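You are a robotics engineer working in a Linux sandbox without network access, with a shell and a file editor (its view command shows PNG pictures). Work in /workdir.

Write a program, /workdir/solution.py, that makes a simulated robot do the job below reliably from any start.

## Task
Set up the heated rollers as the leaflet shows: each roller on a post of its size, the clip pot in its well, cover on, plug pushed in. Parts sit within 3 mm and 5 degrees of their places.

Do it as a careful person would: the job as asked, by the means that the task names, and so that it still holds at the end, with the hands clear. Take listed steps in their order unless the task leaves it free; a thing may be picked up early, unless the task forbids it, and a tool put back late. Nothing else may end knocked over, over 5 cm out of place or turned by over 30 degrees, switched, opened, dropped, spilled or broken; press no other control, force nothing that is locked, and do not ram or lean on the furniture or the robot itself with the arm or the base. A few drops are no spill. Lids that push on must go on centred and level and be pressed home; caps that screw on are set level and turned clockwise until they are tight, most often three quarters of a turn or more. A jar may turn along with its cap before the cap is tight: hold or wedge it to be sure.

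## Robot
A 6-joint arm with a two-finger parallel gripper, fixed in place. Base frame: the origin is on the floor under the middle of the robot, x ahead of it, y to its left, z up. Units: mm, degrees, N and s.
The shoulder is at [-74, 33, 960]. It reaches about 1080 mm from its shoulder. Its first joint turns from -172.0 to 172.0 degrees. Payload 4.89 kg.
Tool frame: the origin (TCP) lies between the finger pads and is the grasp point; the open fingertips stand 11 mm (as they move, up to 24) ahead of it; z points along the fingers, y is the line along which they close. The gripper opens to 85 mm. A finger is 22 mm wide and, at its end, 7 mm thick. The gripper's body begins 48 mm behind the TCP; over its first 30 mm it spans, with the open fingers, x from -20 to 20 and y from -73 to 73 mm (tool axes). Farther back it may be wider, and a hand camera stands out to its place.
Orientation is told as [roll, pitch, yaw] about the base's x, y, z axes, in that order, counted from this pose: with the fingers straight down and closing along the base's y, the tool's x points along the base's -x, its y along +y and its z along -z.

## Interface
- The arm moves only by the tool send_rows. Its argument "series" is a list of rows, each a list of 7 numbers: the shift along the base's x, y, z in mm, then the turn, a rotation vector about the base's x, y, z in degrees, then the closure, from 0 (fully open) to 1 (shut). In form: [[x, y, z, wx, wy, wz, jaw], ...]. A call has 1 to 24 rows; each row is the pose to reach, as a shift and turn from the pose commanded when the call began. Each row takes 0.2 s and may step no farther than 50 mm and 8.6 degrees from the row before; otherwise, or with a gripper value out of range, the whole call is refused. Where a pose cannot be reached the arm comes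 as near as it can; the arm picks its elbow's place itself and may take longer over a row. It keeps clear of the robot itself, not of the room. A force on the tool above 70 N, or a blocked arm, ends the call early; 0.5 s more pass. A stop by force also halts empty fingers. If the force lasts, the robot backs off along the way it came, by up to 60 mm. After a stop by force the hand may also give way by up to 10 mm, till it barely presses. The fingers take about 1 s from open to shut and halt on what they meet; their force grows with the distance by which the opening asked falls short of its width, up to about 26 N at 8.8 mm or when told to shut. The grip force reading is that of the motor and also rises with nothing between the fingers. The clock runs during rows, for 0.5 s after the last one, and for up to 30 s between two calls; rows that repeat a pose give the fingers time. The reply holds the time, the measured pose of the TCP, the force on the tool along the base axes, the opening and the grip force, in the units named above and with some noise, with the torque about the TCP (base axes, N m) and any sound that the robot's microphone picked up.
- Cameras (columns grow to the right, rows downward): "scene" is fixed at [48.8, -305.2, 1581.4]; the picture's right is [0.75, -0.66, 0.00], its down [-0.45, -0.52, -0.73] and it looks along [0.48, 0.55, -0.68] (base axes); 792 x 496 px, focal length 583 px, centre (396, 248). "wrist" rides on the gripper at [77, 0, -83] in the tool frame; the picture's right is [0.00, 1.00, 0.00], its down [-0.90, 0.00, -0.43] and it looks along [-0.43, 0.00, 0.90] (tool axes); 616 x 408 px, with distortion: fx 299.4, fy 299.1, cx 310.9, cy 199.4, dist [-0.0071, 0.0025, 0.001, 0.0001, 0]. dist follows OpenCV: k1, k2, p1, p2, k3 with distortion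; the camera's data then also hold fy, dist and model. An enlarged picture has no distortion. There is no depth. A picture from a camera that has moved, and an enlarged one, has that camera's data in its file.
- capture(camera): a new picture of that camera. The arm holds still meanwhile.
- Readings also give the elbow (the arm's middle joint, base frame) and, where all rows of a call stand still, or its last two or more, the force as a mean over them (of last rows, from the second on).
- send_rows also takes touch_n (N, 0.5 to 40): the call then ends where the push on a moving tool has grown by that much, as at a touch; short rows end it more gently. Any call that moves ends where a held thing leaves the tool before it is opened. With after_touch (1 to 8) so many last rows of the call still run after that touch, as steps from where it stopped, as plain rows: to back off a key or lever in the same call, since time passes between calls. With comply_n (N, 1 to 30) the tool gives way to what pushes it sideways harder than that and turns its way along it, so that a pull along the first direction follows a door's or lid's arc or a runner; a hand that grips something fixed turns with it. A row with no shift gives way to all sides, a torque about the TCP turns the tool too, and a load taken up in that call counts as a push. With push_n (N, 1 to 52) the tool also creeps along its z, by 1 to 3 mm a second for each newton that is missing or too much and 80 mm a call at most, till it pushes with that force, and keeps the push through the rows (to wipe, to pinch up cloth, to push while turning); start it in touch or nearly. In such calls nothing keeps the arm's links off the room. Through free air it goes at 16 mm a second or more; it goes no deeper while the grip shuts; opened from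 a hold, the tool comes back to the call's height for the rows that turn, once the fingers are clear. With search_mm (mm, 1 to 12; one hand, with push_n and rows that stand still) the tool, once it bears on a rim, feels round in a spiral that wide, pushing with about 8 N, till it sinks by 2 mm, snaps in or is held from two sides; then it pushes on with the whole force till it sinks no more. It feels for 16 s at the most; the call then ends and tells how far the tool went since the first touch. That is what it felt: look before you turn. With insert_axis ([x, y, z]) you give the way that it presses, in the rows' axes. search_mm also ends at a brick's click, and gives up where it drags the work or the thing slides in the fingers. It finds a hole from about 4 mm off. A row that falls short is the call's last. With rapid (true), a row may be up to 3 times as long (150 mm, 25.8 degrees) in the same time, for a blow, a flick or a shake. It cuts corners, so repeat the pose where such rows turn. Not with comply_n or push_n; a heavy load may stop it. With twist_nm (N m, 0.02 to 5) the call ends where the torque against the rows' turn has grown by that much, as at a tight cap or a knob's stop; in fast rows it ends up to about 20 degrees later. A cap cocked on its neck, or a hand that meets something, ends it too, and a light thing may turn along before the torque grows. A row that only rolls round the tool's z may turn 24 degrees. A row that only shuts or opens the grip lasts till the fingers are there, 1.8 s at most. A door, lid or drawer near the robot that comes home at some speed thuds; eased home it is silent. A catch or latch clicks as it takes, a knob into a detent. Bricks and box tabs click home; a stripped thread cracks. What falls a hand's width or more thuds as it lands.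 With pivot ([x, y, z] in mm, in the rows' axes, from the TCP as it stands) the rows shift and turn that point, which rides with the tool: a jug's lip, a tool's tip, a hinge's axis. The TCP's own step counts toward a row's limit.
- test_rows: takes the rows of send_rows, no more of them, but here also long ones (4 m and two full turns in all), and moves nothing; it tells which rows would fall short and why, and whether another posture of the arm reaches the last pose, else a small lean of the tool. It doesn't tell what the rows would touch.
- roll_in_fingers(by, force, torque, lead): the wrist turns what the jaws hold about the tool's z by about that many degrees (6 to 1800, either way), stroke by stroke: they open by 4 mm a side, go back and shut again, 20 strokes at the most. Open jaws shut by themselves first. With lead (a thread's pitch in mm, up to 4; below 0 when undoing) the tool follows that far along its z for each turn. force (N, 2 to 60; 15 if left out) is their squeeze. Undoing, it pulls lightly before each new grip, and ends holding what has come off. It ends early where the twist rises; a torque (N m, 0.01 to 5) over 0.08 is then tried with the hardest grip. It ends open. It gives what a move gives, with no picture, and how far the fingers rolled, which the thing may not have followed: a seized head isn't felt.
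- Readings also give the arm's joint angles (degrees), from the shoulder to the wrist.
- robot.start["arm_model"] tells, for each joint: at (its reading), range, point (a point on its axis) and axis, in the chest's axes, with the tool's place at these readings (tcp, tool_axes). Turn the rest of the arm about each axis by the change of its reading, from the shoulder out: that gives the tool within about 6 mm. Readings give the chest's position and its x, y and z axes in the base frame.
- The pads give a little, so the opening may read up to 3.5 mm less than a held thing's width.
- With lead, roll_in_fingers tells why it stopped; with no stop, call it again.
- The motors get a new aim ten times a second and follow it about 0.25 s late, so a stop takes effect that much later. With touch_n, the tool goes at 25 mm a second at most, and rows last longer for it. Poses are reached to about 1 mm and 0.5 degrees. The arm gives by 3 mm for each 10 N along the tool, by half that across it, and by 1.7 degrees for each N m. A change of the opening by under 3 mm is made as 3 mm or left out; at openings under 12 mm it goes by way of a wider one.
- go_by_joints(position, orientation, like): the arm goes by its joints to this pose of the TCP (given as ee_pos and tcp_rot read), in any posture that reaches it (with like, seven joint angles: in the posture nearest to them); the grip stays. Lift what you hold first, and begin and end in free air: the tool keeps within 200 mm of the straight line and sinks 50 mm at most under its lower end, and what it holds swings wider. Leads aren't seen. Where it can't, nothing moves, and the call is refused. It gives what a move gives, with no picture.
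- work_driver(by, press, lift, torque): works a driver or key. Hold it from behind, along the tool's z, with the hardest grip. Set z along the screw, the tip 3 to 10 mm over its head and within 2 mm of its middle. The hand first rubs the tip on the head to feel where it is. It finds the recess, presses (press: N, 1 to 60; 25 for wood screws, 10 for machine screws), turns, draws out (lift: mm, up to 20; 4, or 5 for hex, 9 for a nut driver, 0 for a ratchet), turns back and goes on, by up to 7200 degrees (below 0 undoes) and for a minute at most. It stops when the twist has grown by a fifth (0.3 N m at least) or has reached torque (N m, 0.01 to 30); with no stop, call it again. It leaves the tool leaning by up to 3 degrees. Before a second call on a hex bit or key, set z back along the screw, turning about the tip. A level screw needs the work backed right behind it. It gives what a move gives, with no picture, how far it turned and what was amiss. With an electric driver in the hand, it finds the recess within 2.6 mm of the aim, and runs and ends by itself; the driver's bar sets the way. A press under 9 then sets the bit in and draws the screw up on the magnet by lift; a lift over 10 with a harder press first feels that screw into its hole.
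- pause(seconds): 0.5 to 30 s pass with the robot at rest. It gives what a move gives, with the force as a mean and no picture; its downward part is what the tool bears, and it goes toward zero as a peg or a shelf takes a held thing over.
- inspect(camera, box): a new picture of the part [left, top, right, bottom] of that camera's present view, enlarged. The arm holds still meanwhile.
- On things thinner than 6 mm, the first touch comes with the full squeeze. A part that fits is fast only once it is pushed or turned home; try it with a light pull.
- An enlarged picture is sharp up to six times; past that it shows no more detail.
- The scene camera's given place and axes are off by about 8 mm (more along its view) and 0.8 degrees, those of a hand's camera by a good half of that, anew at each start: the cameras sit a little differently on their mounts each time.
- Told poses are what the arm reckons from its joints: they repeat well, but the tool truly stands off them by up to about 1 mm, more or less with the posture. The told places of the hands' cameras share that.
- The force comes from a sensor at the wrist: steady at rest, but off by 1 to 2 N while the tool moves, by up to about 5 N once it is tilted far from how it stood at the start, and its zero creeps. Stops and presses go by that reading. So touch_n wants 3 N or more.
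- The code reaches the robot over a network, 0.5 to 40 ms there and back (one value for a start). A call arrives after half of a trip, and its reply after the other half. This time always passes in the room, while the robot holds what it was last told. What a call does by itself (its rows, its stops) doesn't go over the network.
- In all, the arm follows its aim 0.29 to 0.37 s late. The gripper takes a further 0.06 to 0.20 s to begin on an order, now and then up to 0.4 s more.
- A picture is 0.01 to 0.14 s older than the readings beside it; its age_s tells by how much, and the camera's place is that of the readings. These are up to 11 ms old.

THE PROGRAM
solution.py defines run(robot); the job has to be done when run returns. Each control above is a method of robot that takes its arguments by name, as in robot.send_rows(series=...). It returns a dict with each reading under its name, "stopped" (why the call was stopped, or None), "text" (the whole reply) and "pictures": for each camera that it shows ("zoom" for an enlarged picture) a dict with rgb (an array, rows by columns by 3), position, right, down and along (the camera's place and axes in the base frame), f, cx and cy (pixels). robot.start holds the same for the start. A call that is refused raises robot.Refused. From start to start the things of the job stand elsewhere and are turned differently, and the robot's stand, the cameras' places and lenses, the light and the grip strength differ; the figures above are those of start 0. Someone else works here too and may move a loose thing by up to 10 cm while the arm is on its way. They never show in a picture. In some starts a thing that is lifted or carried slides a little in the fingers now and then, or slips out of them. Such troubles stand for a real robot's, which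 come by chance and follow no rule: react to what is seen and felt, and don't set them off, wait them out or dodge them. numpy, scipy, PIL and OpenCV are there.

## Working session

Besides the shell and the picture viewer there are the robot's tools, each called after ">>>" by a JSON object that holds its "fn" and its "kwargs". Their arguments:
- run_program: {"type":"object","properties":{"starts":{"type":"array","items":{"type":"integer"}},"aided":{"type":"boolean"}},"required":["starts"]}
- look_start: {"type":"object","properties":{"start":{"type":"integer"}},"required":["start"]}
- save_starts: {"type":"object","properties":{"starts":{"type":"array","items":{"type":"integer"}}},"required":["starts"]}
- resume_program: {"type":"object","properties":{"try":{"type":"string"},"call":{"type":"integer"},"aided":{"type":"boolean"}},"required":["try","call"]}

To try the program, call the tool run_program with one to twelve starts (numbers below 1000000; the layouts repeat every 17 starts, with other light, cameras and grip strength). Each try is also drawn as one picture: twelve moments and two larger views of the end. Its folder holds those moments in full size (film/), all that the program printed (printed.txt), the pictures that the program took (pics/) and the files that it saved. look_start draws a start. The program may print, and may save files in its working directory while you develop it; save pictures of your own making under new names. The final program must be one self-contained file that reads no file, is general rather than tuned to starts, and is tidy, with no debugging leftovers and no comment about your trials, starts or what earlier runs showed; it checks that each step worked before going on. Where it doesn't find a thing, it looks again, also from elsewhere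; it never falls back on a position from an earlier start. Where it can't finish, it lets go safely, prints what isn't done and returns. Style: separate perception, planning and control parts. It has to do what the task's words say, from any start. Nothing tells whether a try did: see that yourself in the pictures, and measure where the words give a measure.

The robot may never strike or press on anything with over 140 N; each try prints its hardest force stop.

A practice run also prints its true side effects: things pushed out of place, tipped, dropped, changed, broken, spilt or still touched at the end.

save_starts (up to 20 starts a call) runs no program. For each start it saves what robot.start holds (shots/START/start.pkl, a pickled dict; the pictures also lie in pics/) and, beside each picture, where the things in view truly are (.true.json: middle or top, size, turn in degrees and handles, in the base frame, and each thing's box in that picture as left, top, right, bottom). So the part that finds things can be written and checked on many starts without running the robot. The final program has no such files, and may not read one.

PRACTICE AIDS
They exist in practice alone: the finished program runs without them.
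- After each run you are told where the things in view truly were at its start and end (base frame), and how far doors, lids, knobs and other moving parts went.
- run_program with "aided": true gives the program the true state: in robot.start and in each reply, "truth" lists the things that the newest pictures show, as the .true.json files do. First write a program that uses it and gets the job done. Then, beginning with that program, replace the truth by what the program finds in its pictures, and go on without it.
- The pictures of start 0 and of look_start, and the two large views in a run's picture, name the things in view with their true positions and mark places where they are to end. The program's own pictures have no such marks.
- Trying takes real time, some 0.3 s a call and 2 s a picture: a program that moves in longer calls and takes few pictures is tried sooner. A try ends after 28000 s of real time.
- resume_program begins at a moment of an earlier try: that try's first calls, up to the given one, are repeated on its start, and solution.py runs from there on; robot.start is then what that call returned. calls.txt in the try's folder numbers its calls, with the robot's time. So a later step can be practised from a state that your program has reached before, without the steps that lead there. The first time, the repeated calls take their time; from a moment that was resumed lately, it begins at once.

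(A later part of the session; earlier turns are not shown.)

>>> {"fn": "run_program", "kwargs": {"starts": [340,341,344,347,348,349,350,351,352,353,354,356]}}

```text
start 340: the program ran to its end; ended at 492 s after 278 calls; force stops 0; side effects: none; picture: runs/019_start340/film.png
truly, at the start (base frame, mm): large hair roller middle [594.0, 748.0, 779.0], turned 125.0 degrees; large hair roller middle [632.0, 659.0, 779.0], turned -90.0 degrees; large hair roller middle [500.0, 592.0, 779.0], turned -90.0 degrees; large hair roller middle [583.0, 577.0, 779.0], turned 86.0 degrees; medium hair roller middle [380.0, 695.0, 771.0], turned -53.0 degrees; medium hair roller middle [572.0, 509.0, 779.0], turned 31.0 degrees; medium hair roller middle [645.0, 512.0, 779.0], turned -155.0 degrees; medium hair roller middle [566.0, 659.0, 779.0], turned -90.0 degrees; small hair roller middle [500.0, 659.0, 779.0], turned -90.0 degrees; small hair roller middle [510.0, 497.0, 779.0], turned 36.0 degrees; small hair roller middle [769.0, 667.0, 752.0], turned 89.0 degrees; small hair roller middle [632.0, 592.0, 779.0], turned -90.0 degrees; clip pot middle [708.0, 521.0, 778.0], turned -90.0 degrees; roller cover middle [561.0, -45.0, 791.0], turned 2.0 degrees; heater plug middle [703.0, 90.0, 748.0], turned 90.0 degrees; roller heater middle [555.0, 310.0, 793.0], turned -90.0 degrees
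truly, at the end (base frame, mm): large hair roller middle [600.0, 423.0, 829.0], turned 95.0 degrees; large hair roller middle [601.0, 368.0, 829.0], turned -120.0 degrees; large hair roller middle [601.0, 312.0, 829.0], turned -120.0 degrees; large hair roller middle [601.0, 256.0, 829.0], turned 71.0 degrees; medium hair roller middle [551.0, 368.0, 829.0], turned -83.0 degrees; medium hair roller middle [551.0, 423.0, 829.0], turned 16.0 degrees; medium hair roller middle [552.0, 312.0, 829.0], turned -169.0 degrees; medium hair roller middle [552.0, 256.0, 829.0], turned -90.0 degrees; small hair roller middle [507.0, 311.0, 829.0], turned -120.0 degrees; small hair roller middle [506.0, 367.0, 829.0], turned 20.0 degrees; small hair roller middle [507.0, 423.0, 829.0], turned 89.0 degrees; small hair roller middle [507.0, 255.0, 829.0], turned -105.0 degrees; clip pot middle [555.0, 203.0, 820.0], turned -119.0 degrees; roller cover middle [555.0, 311.0, 841.0], turned -90.0 degrees; heater plug middle [586.0, 156.0, 764.0], turned 3.0 degrees; roller heater middle [555.0, 310.0, 793.0], turned -90.0 degrees
Done: rollers and pot seated, cover on, plug in.

start 341: the program ran to its end; ended at 374 s after 234 calls; force stops 0; side effects: none; picture: runs/019_start341/film.png
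truly, at the start (base frame, mm): large hair roller middle [716.0, 453.0, 779.0], turned -52.0 degrees; large hair roller middle [682.0, 358.0, 779.0], turned -90.0 degrees; large hair roller middle [550.0, 291.0, 779.0], turned -90.0 degrees; large hair roller middle [616.0, 291.0, 779.0], turned -90.0 degrees; medium hair roller middle [452.0, 412.0, 771.0], turned 99.0 degrees; medium hair roller middle [616.0, 224.0, 779.0], turned -90.0 degrees; medium hair roller middle [682.0, 224.0, 779.0], turned -90.0 degrees; medium hair roller middle [616.0, 358.0, 779.0], turned -90.0 degrees; small hair roller middle [527.0, 341.0, 779.0], turned -46.0 degrees; small hair roller middle [550.0, 224.0, 779.0], turned -90.0 degrees; small hair roller middle [740.0, 341.0, 779.0], turned -150.0 degrees; small hair roller middle [682.0, 291.0, 779.0], turned -90.0 degrees; clip pot middle [742.0, 200.0, 778.0], turned 93.0 degrees; roller cover middle [605.0, -380.0, 791.0], turned -7.0 degrees; heater plug middle [754.0, -210.0, 748.0], turned 90.0 degrees; roller heater middle [605.0, 10.0, 793.0], turned -90.0 degrees
truly, at the end (base frame, mm): large hair roller middle [651.0, 124.0, 829.0], turned -82.0 degrees; large hair roller middle [651.0, 68.0, 829.0], turned -120.0 degrees; large hair roller middle [651.0, 11.0, 829.0], turned -120.0 degrees; large hair roller middle [651.0, -45.0, 829.0], turned -90.0 degrees; medium hair roller middle [602.0, 123.0, 829.0], turned 54.0 degrees; medium hair roller middle [602.0, 67.0, 829.0], turned -105.0 degrees; medium hair roller middle [602.0, -45.0, 829.0], turned -90.0 degrees; medium hair roller middle [602.0, 11.0, 829.0], turned -135.0 degrees; small hair roller middle [557.0, -45.0, 829.0], turned -76.0 degrees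; small hair roller middle [557.0, 123.0, 829.0], turned -105.0 degrees; small hair roller middle [557.0, 67.0, 829.0], turned -180.0 degrees; small hair roller middle [557.0, 12.0, 829.0], turned -120.0 degrees; clip pot middle [605.0, -98.0, 820.0], turned 63.0 degrees; roller cover middle [605.0, 10.0, 841.0], turned 90.0 degrees; heater plug middle [635.0, -143.0, 764.0], turned 0.0 degrees; roller heater middle [605.0, 10.0, 793.0], turned -90.0 degrees
Done: rollers and pot seated, cover on, plug in.

start 344: the program ran to its end; ended at 406 s after 250 calls; force stops 0; side effects: none; picture: runs/019_start344/film.png
truly, at the start (base frame, mm): large hair roller middle [653.0, 736.0, 779.0], turned -26.0 degrees; large hair roller middle [632.0, 658.0, 779.0], turned -90.0 degrees; large hair roller middle [502.0, 611.0, 779.0], turned 167.0 degrees; large hair roller middle [566.0, 591.0, 779.0], turned -90.0 degrees; medium hair roller middle [403.0, 707.0, 771.0], turned -69.0 degrees; medium hair roller middle [566.0, 524.0, 779.0], turned -90.0 degrees; medium hair roller middle [632.0, 524.0, 779.0], turned -90.0 degrees; medium hair roller middle [566.0, 658.0, 779.0], turned -90.0 degrees; small hair roller middle [500.0, 659.0, 779.0], turned -90.0 degrees; small hair roller middle [504.0, 498.0, 779.0], turned 56.0 degrees; small hair roller middle [707.0, 728.0, 779.0], turned -5.0 degrees; small hair roller middle [635.0, 609.0, 779.0], turned 77.0 degrees; clip pot middle [770.0, 501.0, 775.0], turned 76.0 degrees; roller cover middle [512.0, -70.0, 791.0], turned 177.0 degrees; heater plug middle [704.0, 90.0, 748.0], turned 90.0 degrees; roller heater middle [555.0, 310.0, 793.0], turned -90.0 degrees
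truly, at the end (base frame, mm): large hair roller middle [601.0, 423.0, 829.0], turned -86.0 degrees; large hair roller middle [601.0, 311.0, 829.0], turned -90.0 degrees; large hair roller middle [601.0, 367.0, 829.0], turned 167.0 degrees; large hair roller middle [601.0, 255.0, 829.0], turned -90.0 degrees; medium hair roller middle [552.0, 368.0, 829.0], turned -99.0 degrees; medium hair roller middle [551.0, 311.0, 829.0], turned -120.0 degrees; medium hair roller middle [552.0, 423.0, 829.0], turned -104.0 degrees; medium hair roller middle [551.0, 255.0, 829.0], turned -90.0 degrees; small hair roller middle [507.0, 255.0, 829.0], turned 41.0 degrees; clip pot middle [555.0, 203.0, 820.0], turned 24.0 degrees; roller cover middle [555.0, 311.0, 841.0], turned -90.0 degrees; heater plug middle [585.0, 156.0, 764.0], turned 1.0 degrees; roller heater middle [555.0, 310.0, 793.0], turned -90.0 degrees; heater cord middle [821.0, 50.0, 772.0]
Done: rollers and pot seated, cover on, plug in.

start 347: the program ran to its end; ended at 486 s after 281 calls; force stops 0; side effects: none; picture: runs/019_start347/film.png
truly, at the start (base frame, mm): large hair roller middle [669.0, -72.0, 779.0], turned -143.0 degrees; large hair roller middle [682.0, -141.0, 779.0], turned -90.0 degrees; large hair roller middle [538.0, -195.0, 779.0], turned 103.0 degrees; large hair roller middle [616.0, -208.0, 779.0], turned -90.0 degrees; medium hair roller middle [467.0, -105.0, 771.0], turned 61.0 degrees; medium hair roller middle [603.0, -322.0, 776.0], turned -85.0 degrees; medium hair roller middle [707.0, -292.0, 779.0], turned -173.0 degrees; medium hair roller middle [600.0, -262.0, 779.0], turned -9.0 degrees; small hair roller middle [610.0, -153.0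, 779.0], turned -50.0 degrees; small hair roller middle [530.0, -276.0, 779.0], turned -3.0 degrees; small hair roller middle [749.0, -50.0, 779.0], turned 172.0 degrees; small hair roller middle [559.0, -326.0, 775.0], turned -103.0 degrees; clip pot middle [750.0, -200.0, 778.0], turned 65.0 degrees; roller cover middle [671.0, -838.0, 791.0], turned 178.0 degrees; heater plug middle [754.0, -710.0, 748.0], turned 90.0 degrees; roller board middle [655.0, -175.0, 744.0], turned -90.0 degrees
truly, at the end (base frame, mm): large hair roller middle [651.0, -545.0, 829.0], turned -157.0 degrees; large hair roller middle [651.0, -433.0, 829.0], turned -120.0 degrees; large hair roller middle [651.0, -488.0, 829.0], turned 88.0 degrees; large hair roller middle [652.0, -376.0, 829.0], turned -75.0 degrees; medium hair roller middle [602.0, -488.0, 829.0], turned 45.0 degrees; medium hair roller middle [603.0, -377.0, 829.0], turned -108.0 degrees; medium hair roller middle [602.0, -544.0, 829.0], turned -173.0 degrees; medium hair roller middle [602.0, -432.0, 829.0], turned -24.0 degrees; small hair roller middle [558.0, -544.0, 829.0], turned -80.0 degrees; small hair roller middle [558.0, -489.0, 829.0], turned -18.0 degrees; small hair roller middle [557.0, -433.0, 829.0], turned 126.0 degrees; small hair roller middle [557.0, -376.0, 829.0], turned -40.0 degrees; clip pot middle [605.0, -597.0, 820.0], turned 20.0 degrees; roller cover middle [604.0, -491.0, 841.0], turned 90.0 degrees; heater plug middle [636.0, -643.0, 764.0], turned 0.0 degrees; roller heater middle [605.0, -490.0, 793.0], turned -90.0 degrees
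Looking again: the next thing is out of reach.
Done: rollers and pot seated, cover on, plug in.

start 348: the program ran to its end; ended at 458 s after 267 calls; force stops 0; side effects: none; picture: runs/019_start348/film.png
truly, at the start (base frame, mm): large hair roller middle [731.0, 533.0, 779.0], turned -30.0 degrees; large hair roller middle [632.0, 559.0, 779.0], turned -90.0 degrees; large hair roller middle [500.0, 492.0, 779.0], turned -90.0 degrees; large hair roller middle [566.0, 492.0, 779.0], turned -90.0 degrees; medium hair roller middle [435.0, 640.0, 771.0], turned 40.0 degrees; medium hair roller middle [549.0, 400.0, 779.0], turned -22.0 degrees; medium hair roller middle [632.0, 392.0, 779.0], turned -33.0 degrees; medium hair roller middle [566.0, 559.0, 779.0], turned -90.0 degrees; small hair roller middle [499.0, 540.0, 779.0], turned -115.0 degrees; small hair roller middle [490.0, 412.0, 779.0], turned 118.0 degrees; small hair roller middle [709.0, 434.0, 779.0], turned 13.0 degrees; small hair roller middle [632.0, 492.0, 779.0], turned -90.0 degrees; clip pot middle [704.0, 714.0, 762.0], turned 171.0 degrees; roller cover middle [533.0, -126.0, 791.0], turned -97.0 degrees; heater plug middle [704.0, -10.0, 748.0], turned 90.0 degrees; roller heater middle [555.0, 210.0, 793.0], turned -90.0 degrees
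truly, at the end (base frame, mm): large hair roller middle [601.0, 156.0, 829.0], turned -30.0 degrees; large hair roller middle [601.0, 213.0, 829.0], turned -120.0 degrees; large hair roller middle [600.0, 324.0, 829.0], turned -90.0 degrees; large hair roller middle [601.0, 269.0, 829.0], turned -120.0 degrees; medium hair roller middle [552.0, 268.0, 829.0], turned 10.0 degrees; medium hair roller middle [552.0, 156.0, 829.0], turned -21.0 degrees; medium hair roller middle [552.0, 324.0, 829.0], turned -3.0 degrees; medium hair roller middle [552.0, 212.0, 829.0], turned -135.0 degrees; small hair roller middle [507.0, 324.0, 829.0], turned -113.0 degrees; small hair roller middle [507.0, 268.0, 829.0], turned 103.0 degrees; small hair roller middle [507.0, 212.0, 829.0], turned -3.0 degrees; small hair roller middle [508.0, 156.0, 829.0], turned -105.0 degrees; clip pot middle [555.0, 104.0, 820.0], turned -130.0 degrees; roller cover middle [556.0, 211.0, 841.0], turned -90.0 degrees; heater plug middle [586.0, 57.0, 764.0], turned 2.0 degrees; roller heater middle [555.0, 211.0, 793.0], turned -90.0 degrees
Done: rollers and pot seated, cover on, plug in.

start 349: the program ran to its end; ended at 441 s after 257 calls; force stops 0; side effects: none; picture: runs/019_start349/film.png
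truly, at the start (base frame, mm): large hair roller middle [765.0, 442.0, 779.0], turned -162.0 degrees; large hair roller middle [708.0, 353.0, 779.0], turned 164.0 degrees; large hair roller middle [540.0, 294.0, 779.0], turned 44.0 degrees; large hair roller middle [616.0, 292.0, 779.0], turned -90.0 degrees; medium hair roller middle [371.0, 410.0, 771.0], turned 56.0 degrees; medium hair roller middle [616.0, 225.0, 779.0], turned -90.0 degrees; medium hair roller middle [692.0, 212.0, 779.0], turned 21.0 degrees; medium hair roller middle [616.0, 359.0, 779.0], turned -90.0 degrees; small hair roller middle [550.0, 359.0, 779.0], turned -90.0 degrees; small hair roller middle [550.0, 225.0, 779.0], turned -90.0 degrees; small hair roller middle [680.0, 497.0, 752.0], turned 1.0 degrees; small hair roller middle [667.0, 277.0, 779.0], turned 149.0 degrees; clip pot middle [546.0, 458.0, 778.0], turned -176.0 degrees; roller cover middle [607.0, -377.0, 791.0], turned 12.0 degrees; heater plug middle [754.0, -210.0, 748.0], turned 90.0 degrees; roller heater middle [605.0, 10.0, 793.0], turned -90.0 degrees
truly, at the end (base frame, mm): large hair roller middle [651.0, 68.0, 829.0], turned 167.0 degrees; large hair roller middle [651.0, 124.0, 829.0], turned 134.0 degrees; large hair roller middle [651.0, 11.0, 829.0], turned 15.0 degrees; large hair roller middle [651.0, -44.0, 829.0], turned -90.0 degrees; medium hair roller middle [602.0, 68.0, 829.0], turned 11.0 degrees; medium hair roller middle [602.0, 12.0, 829.0], turned -120.0 degrees; medium hair roller middle [602.0, -45.0, 829.0], turned 20.0 degrees; medium hair roller middle [602.0, 124.0, 829.0], turned -120.0 degrees; small hair roller middle [557.0, -45.0, 829.0], turned -120.0 degrees; small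 hair roller middle [557.0, 67.0, 829.0], turned -105.0 degrees; small hair roller middle [556.0, 123.0, 829.0], turned -45.0 degrees; small hair roller middle [557.0, 12.0, 829.0], turned 119.0 degrees; clip pot middle [606.0, -98.0, 820.0], turned 124.0 degrees; roller cover middle [605.0, 10.0, 841.0], turned 90.0 degrees; heater plug middle [635.0, -143.0, 764.0], turned 1.0 degrees; roller heater middle [605.0, 10.0, 793.0], turned -90.0 degrees
Done: rollers and pot seated, cover on, plug in.

start 350: the program ran to its end; ended at 405 s after 243 calls; force stops 0; side effects: none; picture: runs/019_start350/film.png
truly, at the start (base frame, mm): large hair roller middle [699.0, 701.0, 779.0], turned 16.0 degrees; large hair roller middle [632.0, 659.0, 779.0], turned -90.0 degrees; large hair roller middle [500.0, 592.0, 779.0], turned -90.0 degrees; large hair roller middle [562.0, 611.0, 779.0], turned -91.0 degrees; medium hair roller middle [498.0, 740.0, 779.0], turned 52.0 degrees; medium hair roller middle [576.0, 496.0, 779.0], turned 49.0 degrees; medium hair roller middle [632.0, 525.0, 779.0], turned -90.0 degrees; medium hair roller middle [566.0, 659.0, 779.0], turned -90.0 degrees; small hair roller middle [500.0, 659.0, 779.0], turned -90.0 degrees; small hair roller middle [512.0, 517.0, 779.0], turned 174.0 degrees; small hair roller middle [684.0, 623.0, 779.0], turned 126.0 degrees; small hair roller middle [632.0, 592.0, 779.0], turned -90.0 degrees; clip pot middle [746.0, 474.0, 774.0], turned 180.0 degrees; roller cover middle [502.0, -16.0, 791.0], turned 75.0 degrees; heater plug middle [704.0, 90.0, 748.0], turned 90.0 degrees; roller heater middle [555.0, 310.0, 793.0], turned -90.0 degrees
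truly, at the end (base frame, mm): large hair roller middle [601.0, 423.0, 829.0], turned -45.0 degrees; large hair roller middle [601.0, 255.0, 829.0], turned -89.0 degrees; large hair roller middle [601.0, 311.0, 829.0], turned -120.0 degrees; large hair roller middle [601.0, 368.0, 829.0], turned -76.0 degrees; medium hair roller middle [552.0, 367.0, 829.0], turned 22.0 degrees; medium hair roller middle [552.0, 423.0, 829.0], turned 63.0 degrees; medium hair roller middle [552.0, 311.0, 829.0], turned -105.0 degrees; medium hair roller middle [552.0, 255.0, 829.0], turned -90.0 degrees; small hair roller middle [507.0, 423.0, 829.0], turned -105.0 degrees; small hair roller middle [507.0, 255.0, 829.0], turned 159.0 degrees; small hair roller middle [507.0, 311.0, 829.0], turned 111.0 degrees; small hair roller middle [507.0, 367.0, 829.0], turned -105.0 degrees; clip pot middle [556.0, 202.0, 820.0], turned -155.0 degrees; roller cover middle [555.0, 309.0, 841.0], turned 90.0 degrees; heater plug middle [585.0, 157.0, 764.0], turned 0.0 degrees; roller heater middle [555.0, 310.0, 793.0], turned -90.0 degrees
Done: rollers and pot seated, cover on, plug in.

start 351: the program ran to its end; ended at 496 s after 294 calls; force stops 0; side effects: none; picture: runs/019_start351/film.png
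truly, at the start (base frame, mm): large hair roller middle [732.0, 534.0, 779.0], turned -37.0 degrees; large hair roller middle [632.0, 558.0, 779.0], turned -90.0 degrees; large hair roller middle [500.0, 491.0, 779.0], turned -90.0 degrees; large hair roller middle [566.0, 491.0, 779.0], turned -90.0 degrees; medium hair roller middle [500.0, 625.0, 779.0], turned -90.0 degrees; medium hair roller middle [566.0, 424.0, 779.0], turned -90.0 degrees; medium hair roller middle [632.0, 424.0, 779.0], turned -90.0 degrees; medium hair roller middle [566.0, 558.0, 779.0], turned -90.0 degrees; small hair roller middle [500.0, 558.0, 779.0], turned -90.0 degrees; small hair roller middle [506.0, 442.0, 779.0], turned -10.0 degrees; small hair roller middle [660.0, 698.0, 752.0], turned -177.0 degrees; small hair roller middle [632.0, 491.0, 779.0], turned -90.0 degrees; clip pot middle [696.0, 405.0, 778.0], turned -102.0 degrees; roller cover middle [543.0, -189.0, 791.0], turned 3.0 degrees; heater plug middle [704.0, -10.0, 748.0], turned 90.0 degrees; roller heater middle [555.0, 210.0, 793.0], turned -90.0 degrees
truly, at the end (base frame, mm): large hair roller middle [602.0, 155.0, 829.0], turned -33.0 degrees; large hair roller middle [601.0, 211.0, 829.0], turned -120.0 degrees; large hair roller middle [601.0, 324.0, 829.0], turned -90.0 degrees; large hair roller middle [601.0, 268.0, 829.0], turned -90.0 degrees; medium hair roller middle [552.0, 267.0, 829.0], turned -120.0 degrees; medium hair roller middle [552.0, 155.0, 829.0], turned -90.0 degrees; medium hair roller middle [552.0, 323.0, 829.0], turned -105.0 degrees; medium hair roller middle [552.0, 211.0, 829.0], turned -120.0 degrees; small hair roller middle [507.0, 211.0, 829.0], turned -120.0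 degrees; small hair roller middle [507.0, 267.0, 829.0], turned -25.0 degrees; small hair roller middle [507.0, 323.0, 829.0], turned -139.0 degrees; small hair roller middle [507.0, 155.0, 829.0], turned -105.0 degrees; clip pot middle [555.0, 102.0, 820.0], turned -132.0 degrees; roller cover middle [555.0, 210.0, 841.0], turned 90.0 degrees; heater plug middle [586.0, 56.0, 764.0], turned 2.0 degrees; roller heater middle [555.0, 210.0, 793.0], turned -90.0 degrees
Looking again: the fingers met something on their way to the large roller.
Done: rollers and pot seated, cover on, plug in.

start 352: the program ran to its end; ended at 428 s after 259 calls; force stops 0; side effects: none; picture: runs/019_start352/film.png
truly, at the start (base frame, mm): large hair roller middle [283.0, 692.0, 779.0], turned 12.0 degrees; large hair roller middle [370.0, 665.0, 779.0], turned -45.0 degrees; large hair roller middle [304.0, 559.0, 779.0], turned 23.0 degrees; large hair roller middle [383.0, 566.0, 779.0], turned 39.0 degrees; medium hair roller middle [221.0, 630.0, 779.0], turned 27.0 degrees; medium hair roller middle [454.0, 581.0, 779.0], turned -143.0 degrees; medium hair roller middle [499.0, 537.0, 776.0], turned -151.0 degrees; medium hair roller middle [324.0, 618.0, 779.0], turned -45.0 degrees; small hair roller middle [409.0, 495.0, 779.0], turned 116.0 degrees; small hair roller middle [341.0, 427.0, 752.0], turned -41.0 degrees; small hair roller middle [409.0, 697.0, 779.0], turned -94.0 degrees; small hair roller middle [419.0, 640.0, 779.0], turned 63.0 degrees; clip pot middle [371.0, 782.0, 778.0], turned -54.0 degrees; roller cover middle [780.0, 90.0, 791.0], turned -141.0 degrees; heater plug middle [823.0, 314.0, 748.0], turned 135.0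 degrees; roller board middle [375.0, 622.0, 744.0], turned -45.0 degrees
truly, at the end (base frame, mm): large hair roller middle [554.0, 437.0, 829.0], turned -17.0 degrees; large hair roller middle [594.0, 398.0, 829.0], turned -74.0 degrees; large hair roller middle [633.0, 358.0, 829.0], turned 9.0 degrees; large hair roller middle [514.0, 477.0, 829.0], turned 24.0 degrees; medium hair roller middle [519.0, 402.0, 829.0], turned -3.0 degrees; medium hair roller middle [599.0, 323.0, 829.0], turned -143.0 degrees; medium hair roller middle [480.0, 442.0, 829.0], turned -75.0 degrees; medium hair roller middle [559.0, 363.0, 829.0], turned -90.0 degrees; small hair roller middle [449.0, 410.0, 829.0], turned 78.0 degrees; small hair roller middle [567.0, 291.0, 829.0], turned 48.0 degrees; clip pot middle [638.0, 287.0, 820.0], turned -128.0 degrees; roller cover middle [562.0, 365.0, 841.0], turned 135.0 degrees; heater plug middle [692.0, 277.0, 764.0], turned 46.0 degrees; roller heater middle [562.0, 364.0, 793.0], turned -45.0 degrees; heater cord middle [934.0, 368.0, 772.0]; roller leaflet middle [750.0, 622.0, 873.0], turned -44.0 degrees
Done: rollers and pot seated, cover on, plug in.

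start 353: the program ran to its end; ended at 559 s after 323 calls; force stops 0; side effects: none; picture: runs/019_start353/film.png
truly, at the start (base frame, mm): large hair roller middle [783.0, 690.0, 779.0], turned -49.0 degrees; large hair roller middle [682.0, 609.0, 779.0], turned -90.0 degrees; large hair roller middle [550.0, 542.0, 779.0], turned -90.0 degrees; large hair roller middle [616.0, 542.0, 779.0], turned -90.0 degrees; medium hair roller middle [587.0, 677.0, 779.0], turned 69.0 degrees; medium hair roller middle [632.0, 446.0, 779.0], turned 61.0 degrees; medium hair roller middle [696.0, 451.0, 779.0], turned -155.0 degrees; medium hair roller middle [628.0, 600.0, 779.0], turned 44.0 degrees; small hair roller middle [565.0, 604.0, 779.0], turned 37.0 degrees; small hair roller middle [557.0, 423.0, 775.0], turned 96.0 degrees; small hair roller middle [648.0, 709.0, 779.0], turned 137.0 degrees; small hair roller middle [666.0, 506.0, 779.0], turned 155.0 degrees; clip pot middle [763.0, 531.0, 778.0], turned 7.0 degrees; roller cover middle [541.0, -124.0, 791.0], turned 29.0 degrees; heater plug middle [754.0, 40.0, 748.0], turned 90.0 degrees; roller heater middle [605.0, 260.0, 793.0], turned -90.0 degrees
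truly, at the end (base frame, mm): large hair roller middle [651.0, 374.0, 829.0], turned -109.0 degrees; large hair roller middle [651.0, 318.0, 829.0], turned -118.0 degrees; large hair roller middle [651.0, 262.0, 829.0], turned -120.0 degrees; large hair roller middle [651.0, 206.0, 829.0], turned -75.0 degrees; medium hair roller middle [602.0, 318.0, 829.0], turned 40.0 degrees; medium hair roller middle [601.0, 374.0, 829.0], turned 76.0 degrees; medium hair roller middle [601.0, 262.0, 829.0], turned -170.0 degrees; medium hair roller middle [602.0, 206.0, 829.0], turned 44.0 degrees; small hair roller middle [557.0, 206.0, 829.0], turned 21.0 degrees; small hair roller middle [557.0, 318.0, 829.0], turned 162.0 degrees; small hair roller middle [556.0, 374.0, 829.0], turned -168.0 degrees; small hair roller middle [557.0, 261.0, 829.0], turned 140.0 degrees; clip pot middle [605.0, 153.0, 820.0], turned -23.0 degrees; roller cover middle [605.0, 260.0, 841.0], turned 90.0 degrees; heater plug middle [636.0, 107.0, 764.0], turned 2.0 degrees; roller heater middle [605.0, 261.0, 793.0], turned -90.0 degrees
Looking again: a large roller is not where it was seen.
Looking again: a move ended early (stopped in row 3: the held thing left the tool; the commanded pose is now the measured one).
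Done: rollers and pot seated, cover on, plug in.

start 354: the program ran to its end; ended at 663 s after 363 calls; force stops 0; side effects: none; picture: runs/019_start354/film.png
truly, at the start (base frame, mm): large hair roller middle [784.0, 750.0, 758.0], turned -3.0 degrees; large hair roller middle [726.0, 592.0, 779.0], turned -2.0 degrees; large hair roller middle [600.0, 541.0, 779.0], turned -90.0 degrees; large hair roller middle [666.0, 541.0, 779.0], turned -90.0 degrees; medium hair roller middle [534.0, 680.0, 756.0], turned 88.0 degrees; medium hair roller middle [662.0, 428.0, 777.0], turned -6.0 degrees; medium hair roller middle [747.0, 447.0, 779.0], turned -133.0 degrees; medium hair roller middle [666.0, 608.0, 779.0], turned -90.0 degrees; small hair roller middle [606.0, 599.0, 779.0], turned 44.0 degrees; small hair roller middle [600.0, 474.0, 779.0], turned -90.0 degrees; small hair roller middle [717.0, 747.0, 752.0], turned 3.0 degrees; small hair roller middle [732.0, 541.0, 779.0], turned -90.0 degrees; clip pot middle [807.0, 569.0, 778.0], turned -95.0 degrees; roller cover middle [612.0, -79.0, 791.0], turned -71.0 degrees; heater plug middle [804.0, 40.0, 748.0], turned 90.0 degrees; roller heater middle [655.0, 260.0, 793.0], turned -90.0 degrees
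truly, at the end (base frame, mm): large hair roller middle [701.0, 374.0, 829.0], turned 0.0 degrees; large hair roller middle [701.0, 261.0, 829.0], turned -17.0 degrees; large hair roller middle [701.0, 317.0, 829.0], turned -90.0 degrees; large hair roller middle [701.0, 205.0, 829.0], turned -90.0 degrees; medium hair roller middle [652.0, 261.0, 829.0], turned -38.0 degrees; medium hair roller middle [652.0, 373.0, 829.0], turned 53.0 degrees; medium hair roller middle [652.0, 205.0, 829.0], turned -133.0 degrees; medium hair roller middle [652.0, 317.0, 829.0], turned -105.0 degrees; small hair roller middle [607.0, 205.0, 829.0], turned 15.0 degrees; small hair roller middle [606.0, 317.0, 829.0], turned -105.0 degrees; small hair roller middle [607.0, 373.0, 829.0], turned 12.0 degrees; small hair roller middle [607.0, 261.0, 829.0], turned -105.0 degrees; clip pot middle [655.0, 153.0, 820.0], turned -170.0 degrees; roller cover middle [655.0, 261.0, 841.0], turned 90.0 degrees; heater plug middle [685.0, 106.0, 764.0], turned 1.0 degrees; roller heater middle [655.0, 260.0, 793.0], turned -90.0 degrees
Looking again: the fingers did not close on the large roller.
Looking again: a move ended early (stopped in row 13: the held thing left the tool; the commanded pose is now the measured one).
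Done: rollers and pot seated, cover on, plug in.

start 356: the program ran to its end; ended at 573 s after 323 calls; force stops 0; side effects: none; picture: runs/019_start356/film.png
truly, at the start (base frame, mm): large hair roller middle [528.0, 847.0, 758.0], turned 5.0 degrees; large hair roller middle [616.0, 704.0, 779.0], turned 176.0 degrees; large hair roller middle [440.0, 620.0, 758.0], turned -98.0 degrees; large hair roller middle [566.0, 641.0, 779.0], turned -90.0 degrees; medium hair roller middle [418.0, 775.0, 771.0], turned 70.0 degrees; medium hair roller middle [566.0, 574.0, 779.0], turned -90.0 degrees; medium hair roller middle [632.0, 574.0, 779.0], turned -90.0 degrees; medium hair roller middle [551.0, 707.0, 779.0], turned 163.0 degrees; small hair roller middle [500.0, 708.0, 779.0], turned -90.0 degrees; small hair roller middle [503.0, 546.0, 779.0], turned -62.0 degrees; small hair roller middle [694.0, 500.0, 752.0], turned 178.0 degrees; small hair roller middle [650.0, 642.0, 779.0], turned 93.0 degrees; clip pot middle [720.0, 729.0, 778.0], turned -70.0 degrees; roller cover middle [571.0, -38.0, 791.0], turned -5.0 degrees; heater plug middle [704.0, 140.0, 748.0], turned 90.0 degrees; roller heater middle [555.0, 360.0, 793.0], turned -90.0 degrees
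truly, at the end (base frame, mm): large hair roller middle [601.0, 473.0, 829.0], turned 139.0 degrees; large hair roller middle [601.0, 361.0, 829.0], turned 147.0 degrees; large hair roller middle [601.0, 417.0, 829.0], turned 155.0 degrees; large hair roller middle [601.0, 305.0, 829.0], turned -90.0 degrees; medium hair roller middle [552.0, 361.0, 829.0], turned 41.0 degrees; medium hair roller middle [552.0, 417.0, 829.0], turned -105.0 degrees; medium hair roller middle [552.0, 305.0, 829.0], turned -105.0 degrees; medium hair roller middle [552.0, 473.0, 829.0], turned 148.0 degrees; small hair roller middle [507.0, 305.0, 829.0], turned -120.0 degrees; small hair roller middle [507.0, 361.0, 829.0], turned -77.0 degrees; small hair roller middle [507.0, 473.0, 829.0], turned -15.0 degrees; small hair roller middle [507.0, 417.0, 829.0], turned 78.0 degrees; clip pot middle [555.0, 252.0, 820.0], turned -100.0 degrees; roller cover middle [555.0, 360.0, 841.0], turned 90.0 degrees; heater plug middle [586.0, 206.0, 764.0], turned 2.0 degrees; roller heater middle [555.0, 360.0, 793.0], turned -90.0 degrees
Done: rollers and pot seated, cover on, plug in.
```

```bash
cd /workdir && cat dev/dig.py | head -40; python3 dev/dig.py 019 | cut -c1-220 | head -120
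```

```text
import sys,glob,re,numpy as np
np.set_printoptions(precision=1,suppress=True)
for f in sorted(glob.glob(f'/workdir/runs/{sys.argv[1]}*/log.txt')):
    L=open(f).read().splitlines(); o=[]
    def vec(l,k=0): return np.array(re.findall(r'\[([^\]]*)\]',l)[k].split(),float)
    for key in ('fit held','track_heater','confirm_part','sight_thing','confirm_cover'):
        R=[l for l in L if key in l and 'share' in l]
        if R: o.append(f"{key.split()[-1][:7]} {min(float(l.split()[-1]) for l in R):.2f}/{max(np.linalg.norm(vec(l)) for l in R):.1f}")
    R=[l for l in L if 'sighted' in l]; o.append(f"sight {min(float(re.search(r'] ([0-9.]+)',l)[1]) for l in R):.2f}")
    P=[l for l in L if 'plug_is_in' in l and 'share' in l]; o.append('plug '+' '.join(f"{l.split()[-1]}/{np.linalg.norm(vec(l)):.1f}" for l in P))
    print(f.split('/')[-2],' '.join(o),'aside',sum('aside' in l for l in L),'search',sum('search_mm' in l for l in L),'slides',[round(float(np.linalg.norm(vec(l))),1) for l in L if 'fit held' in l and np.linalg.norm(vec(l))>3],'stray',[l.split()[-1] for l in L if 'stray' in l],L[-1].split(None,1)[1])
    for l in L:
        if ('PRINT' in l and 'Done' not in l) or 'Error' in l or ('heard' in l and 'snap' not in l): print('     ',l[:150])
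019_start340 held 0.71/2.3 track_h 0.53/1.6 confirm 0.62/1.4 sight_t 0.93/0.5 confirm 0.88/0.5 sight 0.58 plug 0.12/1.4 0.58/1.3 aside 2 search 2 slides [] stray [] real 900 cpu 31
019_start341 held 0.67/1.9 track_h 0.53/0.8 confirm 0.62/1.5 sight_t 0.96/1.2 confirm 0.74/1.2 sight 0.65 plug 0.19/1.5 0.65/1.0 aside 0 search 0 slides [] stray [] real 672 cpu 26
019_start344 held 0.73/2.7 track_h 0.58/1.2 confirm 0.61/1.5 sight_t 0.92/0.8 confirm 0.80/0.5 sight 0.61 plug 0.15/1.5 0.58/0.6 aside 1 search 0 slides [] stray [] real 749 cpu 27
019_start347 held 0.58/4.0 track_h 0.47/2.0 confirm 0.62/1.3 sight_t 0.84/3.1 confirm 0.91/2.0 sight 0.61 plug 0.13/0.9 0.25/2.7 0.92/0.7 aside 1 search 1 slides [4.0] stray [] real 867 cpu 46
       483.0 PRINT Looking again: the next thing is out of reach.
019_start348 held 0.78/3.0 track_h 0.64/1.2 confirm 0.65/1.6 sight_t 0.60/0.7 confirm 0.81/0.9 sight 0.52 plug 0.10/1.7 0.60/1.2 aside 2 search 1 slides [3.0] stray [] real 835 cpu 32
019_start349 held 0.64/1.6 track_h 0.58/1.6 confirm 0.60/0.8 sight_t 0.91/1.2 confirm 0.82/0.2 sight 0.66 plug 0.12/1.1 0.58/0.7 aside 1 search 0 slides [] stray [] real 758 cpu 28
019_start350 held 0.70/1.2 track_h 0.64/0.8 confirm 0.59/1.3 sight_t 0.93/1.4 confirm 0.87/1.3 sight 0.57 plug 0.04/1.4 0.60/0.2 aside 0 search 0 slides [] stray [] real 714 cpu 26
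019_start351 held 0.71/7.1 track_h 0.70/1.3 confirm 0.69/1.4 sight_t 0.56/1.1 confirm 0.85/0.5 sight 0.54 plug 0.08/1.5 0.62/0.8 aside 2 search 1 slides [7.1, 6.6] stray [] real 832 cpu 32
        83.6 PRINT Looking again: the fingers met something on their way to the large roller.
019_start352 held 0.69/1.1 track_h 0.62/1.1 confirm 0.65/1.6 sight_t 0.93/1.1 confirm 0.87/1.0 sight 0.71 plug 0.13/2.1 0.60/0.9 aside 1 search 1 slides [] stray [] real 742 cpu 29
019_start353 held 0.69/1.7 track_h 0.57/1.3 confirm 0.62/0.9 sight_t 0.95/1.1 confirm 0.77/0.8 sight 0.62 plug 0.15/1.6 0.62/1.9 aside 3 search 1 slides [] stray [] real 906 cpu 34
        36.4 PRINT Looking again: a large roller is not where it was seen.
       305.4 PRINT Looking again: a move ended early (stopped in row 3: the held thing left the tool; the commanded pose is now the measured one).
019_start354 held 0.57/5.8 track_h 0.53/1.5 confirm 0.64/1.2 sight_t 0.64/1.1 confirm 0.85/1.0 sight 0.62 plug 0.12/1.4 0.58/1.0 aside 5 search 0 slides [3.0, 5.8] stray [] real 1038 cpu 46
        45.4 PRINT Looking again: the fingers did not close on the large roller.
       164.9 PRINT Looking again: a move ended early (stopped in row 13: the held thing left the tool; the commanded pose is now the measured one).
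019_start356 held 0.70/6.8 track_h 0.46/0.9 confirm 0.60/1.1 sight_t 0.81/1.0 confirm 0.85/0.5 sight 0.59 plug 0.10/1.9 0.58/0.9 aside 5 search 1 slides [6.1, 6.8, 4.3, 4.3] stray [] real 856 cpu 47
```

View /workdir/runs/019_start344/film.png

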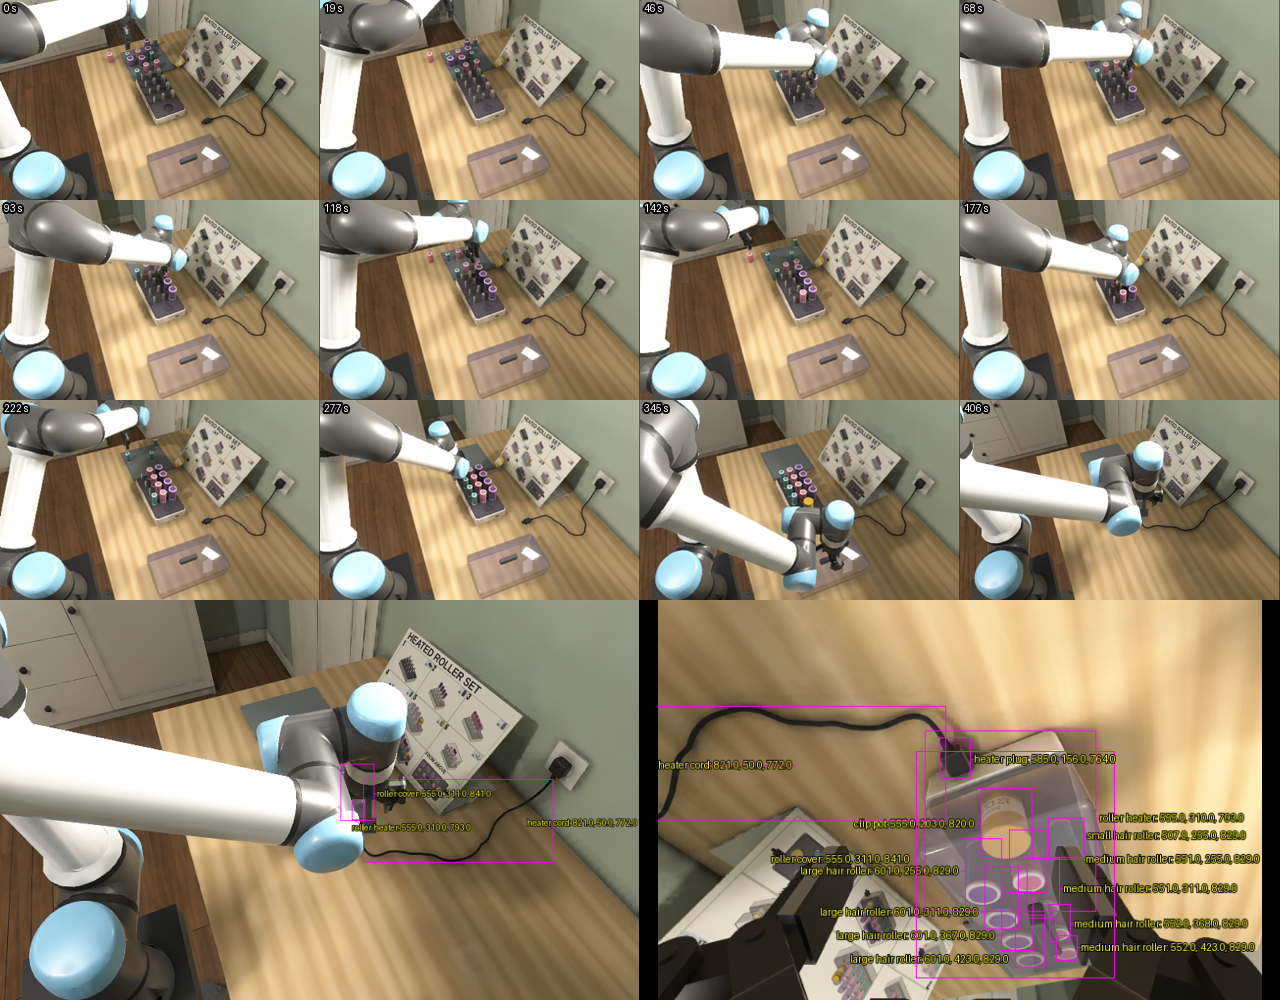

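```bash
cd /workdir && tail -75 runs/019_start347/log.txt | cut -c1-200
```

```text
 331.1    took 44.4
 335.1 #50 line_up
 335.1    fit held [-0.  -0.2 -0. ] [ 0.1 -0.3  0. ] share 0.76
 335.1    fit track_heater [-0.5  0.5  0. ] [ 0.   0.  -0.2] share 0.64
 339.7    send 14 {'touch_n': 7.0} stopped in row 14: the force on the tool changed by as much  F [ 0.4 -0.4  0.4] [108.9   0.2 106.9] 
 339.7    release, off [-0.3 -0.3 -0.9] [-0.3 -0.2 -0.1]
 342.3 #51 confirm_part
 342.3    fit confirm_part [-0.3 -0.1  1.2] [-0.1  0.  -0. ] share 0.74
 344.2 #52 find_cover
 347.2 #53 review_heater
 347.2    fit track_heater [ 0.1 -0.6 -0. ] [ 0.  0. -0.] share 0.94
 351.7 #54 sight_thing
 351.7    fit sight_thing [-1.5 -0.1  0. ] [0.  0.  0.3] share 0.86
 351.7 TAKE cover [347.8  67.2   0.3] home [ 0.   0.  49.5] slant 50 tilt 50 cost 11.5
 355.5    send 15 {'touch_n': 6.0}  F [1.  0.3 0. ] [343.9  55.  108.4] 
 358.6    took 15.9
 362.1 #55 line_up
 362.1    fit held [ 0.1 -0.1  0.1] [-0.  0. -0.] share 0.58
 362.1    fit track_heater [ 0.2 -0.5  0. ] [0.  0.  0.2] share 0.82
 365.4    send 7 {'touch_n': 7.0} stopped in row 7: the force on the tool changed by as much a F [ 0.9  1.6 -1. ] [-13.7   0.1 159.7] 
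 366.9    send 6 {'touch_n': 10.0} stopped in row 5: the force on the tool changed by as much a F [ 0.4  1.6 -0.8] [-13.7   0.1 159.6] 
 366.9    release, off [-0.7 -0.  -1.8] [ 0.1 -0.6  0.1]
 369.9 #56 confirm_cover
 369.9    fit confirm_cover [ 1.9 -0.3  0.5] [-0.   0.1 -0. ] share 0.91
 376.1 #57 look_at_inlet
 376.1    fit track_heater [-0.   0.7  0. ] [0.  0.  0.3] share 0.76
 376.1    fit plug_is_in [-0.9  0.2 -0. ] [0.  0.  0.1] share 0.13
 379.1 #58 find_plug
 389.4 #59 sight_thing
 389.4    fit sight_thing [-2.9  0.4 -1. ] [0.  0.  0.4] share 0.84
 389.4 TAKE plug [221.2 154.7   8.7] home [215.  -40.8   8.1] slant 30 tilt 30 cost 37.9
 393.2    send 8 {'touch_n': 6.0}  F [ 1.  -0.3  0.4] [220.6 146.9  32.4] 
 395.8    took 24.0
 401.2    nudge [-2.1 -0.  -3. ] F [ 0.9 -0.3  2.7] [215.7  -3.6  53.3] [ -0.4  -7.  -56.9]
 402.5    nudge [-2.1 -0.  -3. ] F [ 2.3 -0.   3.6] [215.1  -5.2  50.5] [ -0.4  -6.8 -56.9]
 403.8    nudge [-2.1 -0.  -3. ] F [3.9 0.8 4.9] [215.8  -6.8  48.4] [ -0.4  -6.6 -56.9]
 405.1    nudge [-2.1 -0.  -3. ] F [3.5 0.1 5.3] [215.6  -8.9  46.2] [ -0.4  -6.6 -56.9]
 406.4    nudge [-2.1 -0.  -3. ] F [4.  0.8 6.1] [215.5 -11.3  43.2] [ -0.3  -6.5 -56.9]
 407.7    nudge [-2.1 -0.  -3. ] F [5.  0.6 7.8] [215.5 -13.   41. ] [ -0.4  -6.4 -56.9]
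 408.9    nudge [-2.1 -0.  -3. ] F [5.4 0.7 9.2] [215.8 -14.2  39. ] [ -0.2  -6.3 -57. ]
 410.2    nudge [-2.1 -0.  -3. ] F [5.  1.2 8.9] [215.4 -16.8  35.6] [ -0.3  -6.4 -56.9]
 411.5    nudge [-2.1 -0.  -3. ] F [ 5.9  1.7 11. ] [215.3 -18.   34.4] [ -0.2  -6.4 -56.9]
 412.8    nudge [-2.1 -0.  -3. ] F [ 7.   1.3 13.8] [215.6 -20.2  32.8] [ -0.1  -6.4 -56.9]
 414.1    nudge [-2.1 -0.  -3. ] F [ 7.3  0.3 15.6] [215.9 -22.1  31.3] [  0.1  -6.5 -56.9]
 415.4    nudge [-2.1 -0.  -2.8] F [ 7.1  0.9 17. ] [216.1 -24.2  29.4] [  0.1  -6.6 -56.9]
 416.6    nudge [ 3.3 -0.9  8.9] F [1.1 0.4 5. ] [216.4 -24.1  29.6] [ -0.2  -7.3 -56.8]
 417.7    before [-5.   0.  -1.1] 7.5
 423.0 #60 gauge_hold
 423.0    fit held [-1.3 -0.5 -3.8] [ 0.1 -1.3 -0.1] share 1.00
 425.8    send 13 {'touch_n': 4.0} stopped in row 11: the force on the tool changed by as much  F [ 2.1 -0.7  0.9] [236.8 -39.2  29.9] 
 427.1    nudge [-0. -0. -2.] F [1.5 0.1 3.5] [236.9 -39.   29.8] [ -8.5   0.2 -56.7]
 428.2    gauged [-2.8 -0.5 -2.7] 8.8
 430.6    send 2 {'touch_n': 6.0}  F [ 0.7 -0.5 -0.1] [184.9  29.9  45.8] 
 435.1    nudge [0. 0. 0.] F [ 0.9 -0.2 -0.1] [184.8  30.2  44.7] [ -8.9  -0.1 -56.6]
 437.1    send 7 {'touch_n': 7.0} stopped in row 7: the force on the tool changed by as much a F [-0.4 -1.7 -1. ] [178.3  30.9  44.9] 
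 445.2    send 2 {'push_n': 8.0, 'search_mm': 4.0, 'insert_axis': [-0.00661313117411974, 0.9999781330089534, 0.0]} stopped in row 2: it sank and bears again, or is held from t F [-0.5 -6.8 -0.6] [167.
 446.5    nudge [-0.2  1.5 -0.3] F [ 1.2 -4.4  0.2] [167.8  29.9  44.7] [ -7.3   0.2 -56.8]
 447.8     ['heard: snap']
 447.8    nudge [ 0.   1.5 -0.2] F [ 1.  -6.2  1.6] [167.2  29.6  44.7] [ -7.2   0.3 -56.8]
 449.1    nudge [0.  1.5 0. ] F [ 0.4 -7.9  1. ] [165.6  29.6  45. ] [ -7.1   0.3 -56.9]
 450.4    nudge [-0.1  1.5 -0.1] F [  0.9 -10.1   0.3] [165.5  29.6  45.1] [ -6.9   0.3 -56.9]
 451.7    nudge [-0.   1.5 -0.2] F [  2.5 -14.7  -0.5] [165.4  29.5  45.2] [ -6.7   0.5 -56.9]
 451.7    release, off [ 1.1 -1.   0.3] [-0.4 -2.1  0.3]
 473.4 #61 look_at_inlet
 473.4    fit track_heater [-1.1  1.7  0. ] [ 0.   0.  -0.5] share 0.54
 473.4    fit plug_is_in [-2.6 -0.7  0. ] [ 0.   0.  -0.7] share 0.25
 479.4 #62 find_plug
 481.2 #63 find_plug
 483.0 #64 find_plug
 483.0 PRINT Looking again: the next thing is out of reach.
 486.1 #65 look_at_inlet
 486.1    fit track_heater [-0.2 -1.3  0. ] [0.  0.  0.3] share 0.77
 486.1    fit plug_is_in [-0.7 -0.1 -0. ] [ 0.   0.  -0.1] share 0.92
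 486.1 PRINT Done: rollers and pot seated, cover on, plug in.
 486.1 real 867 cpu 46
```

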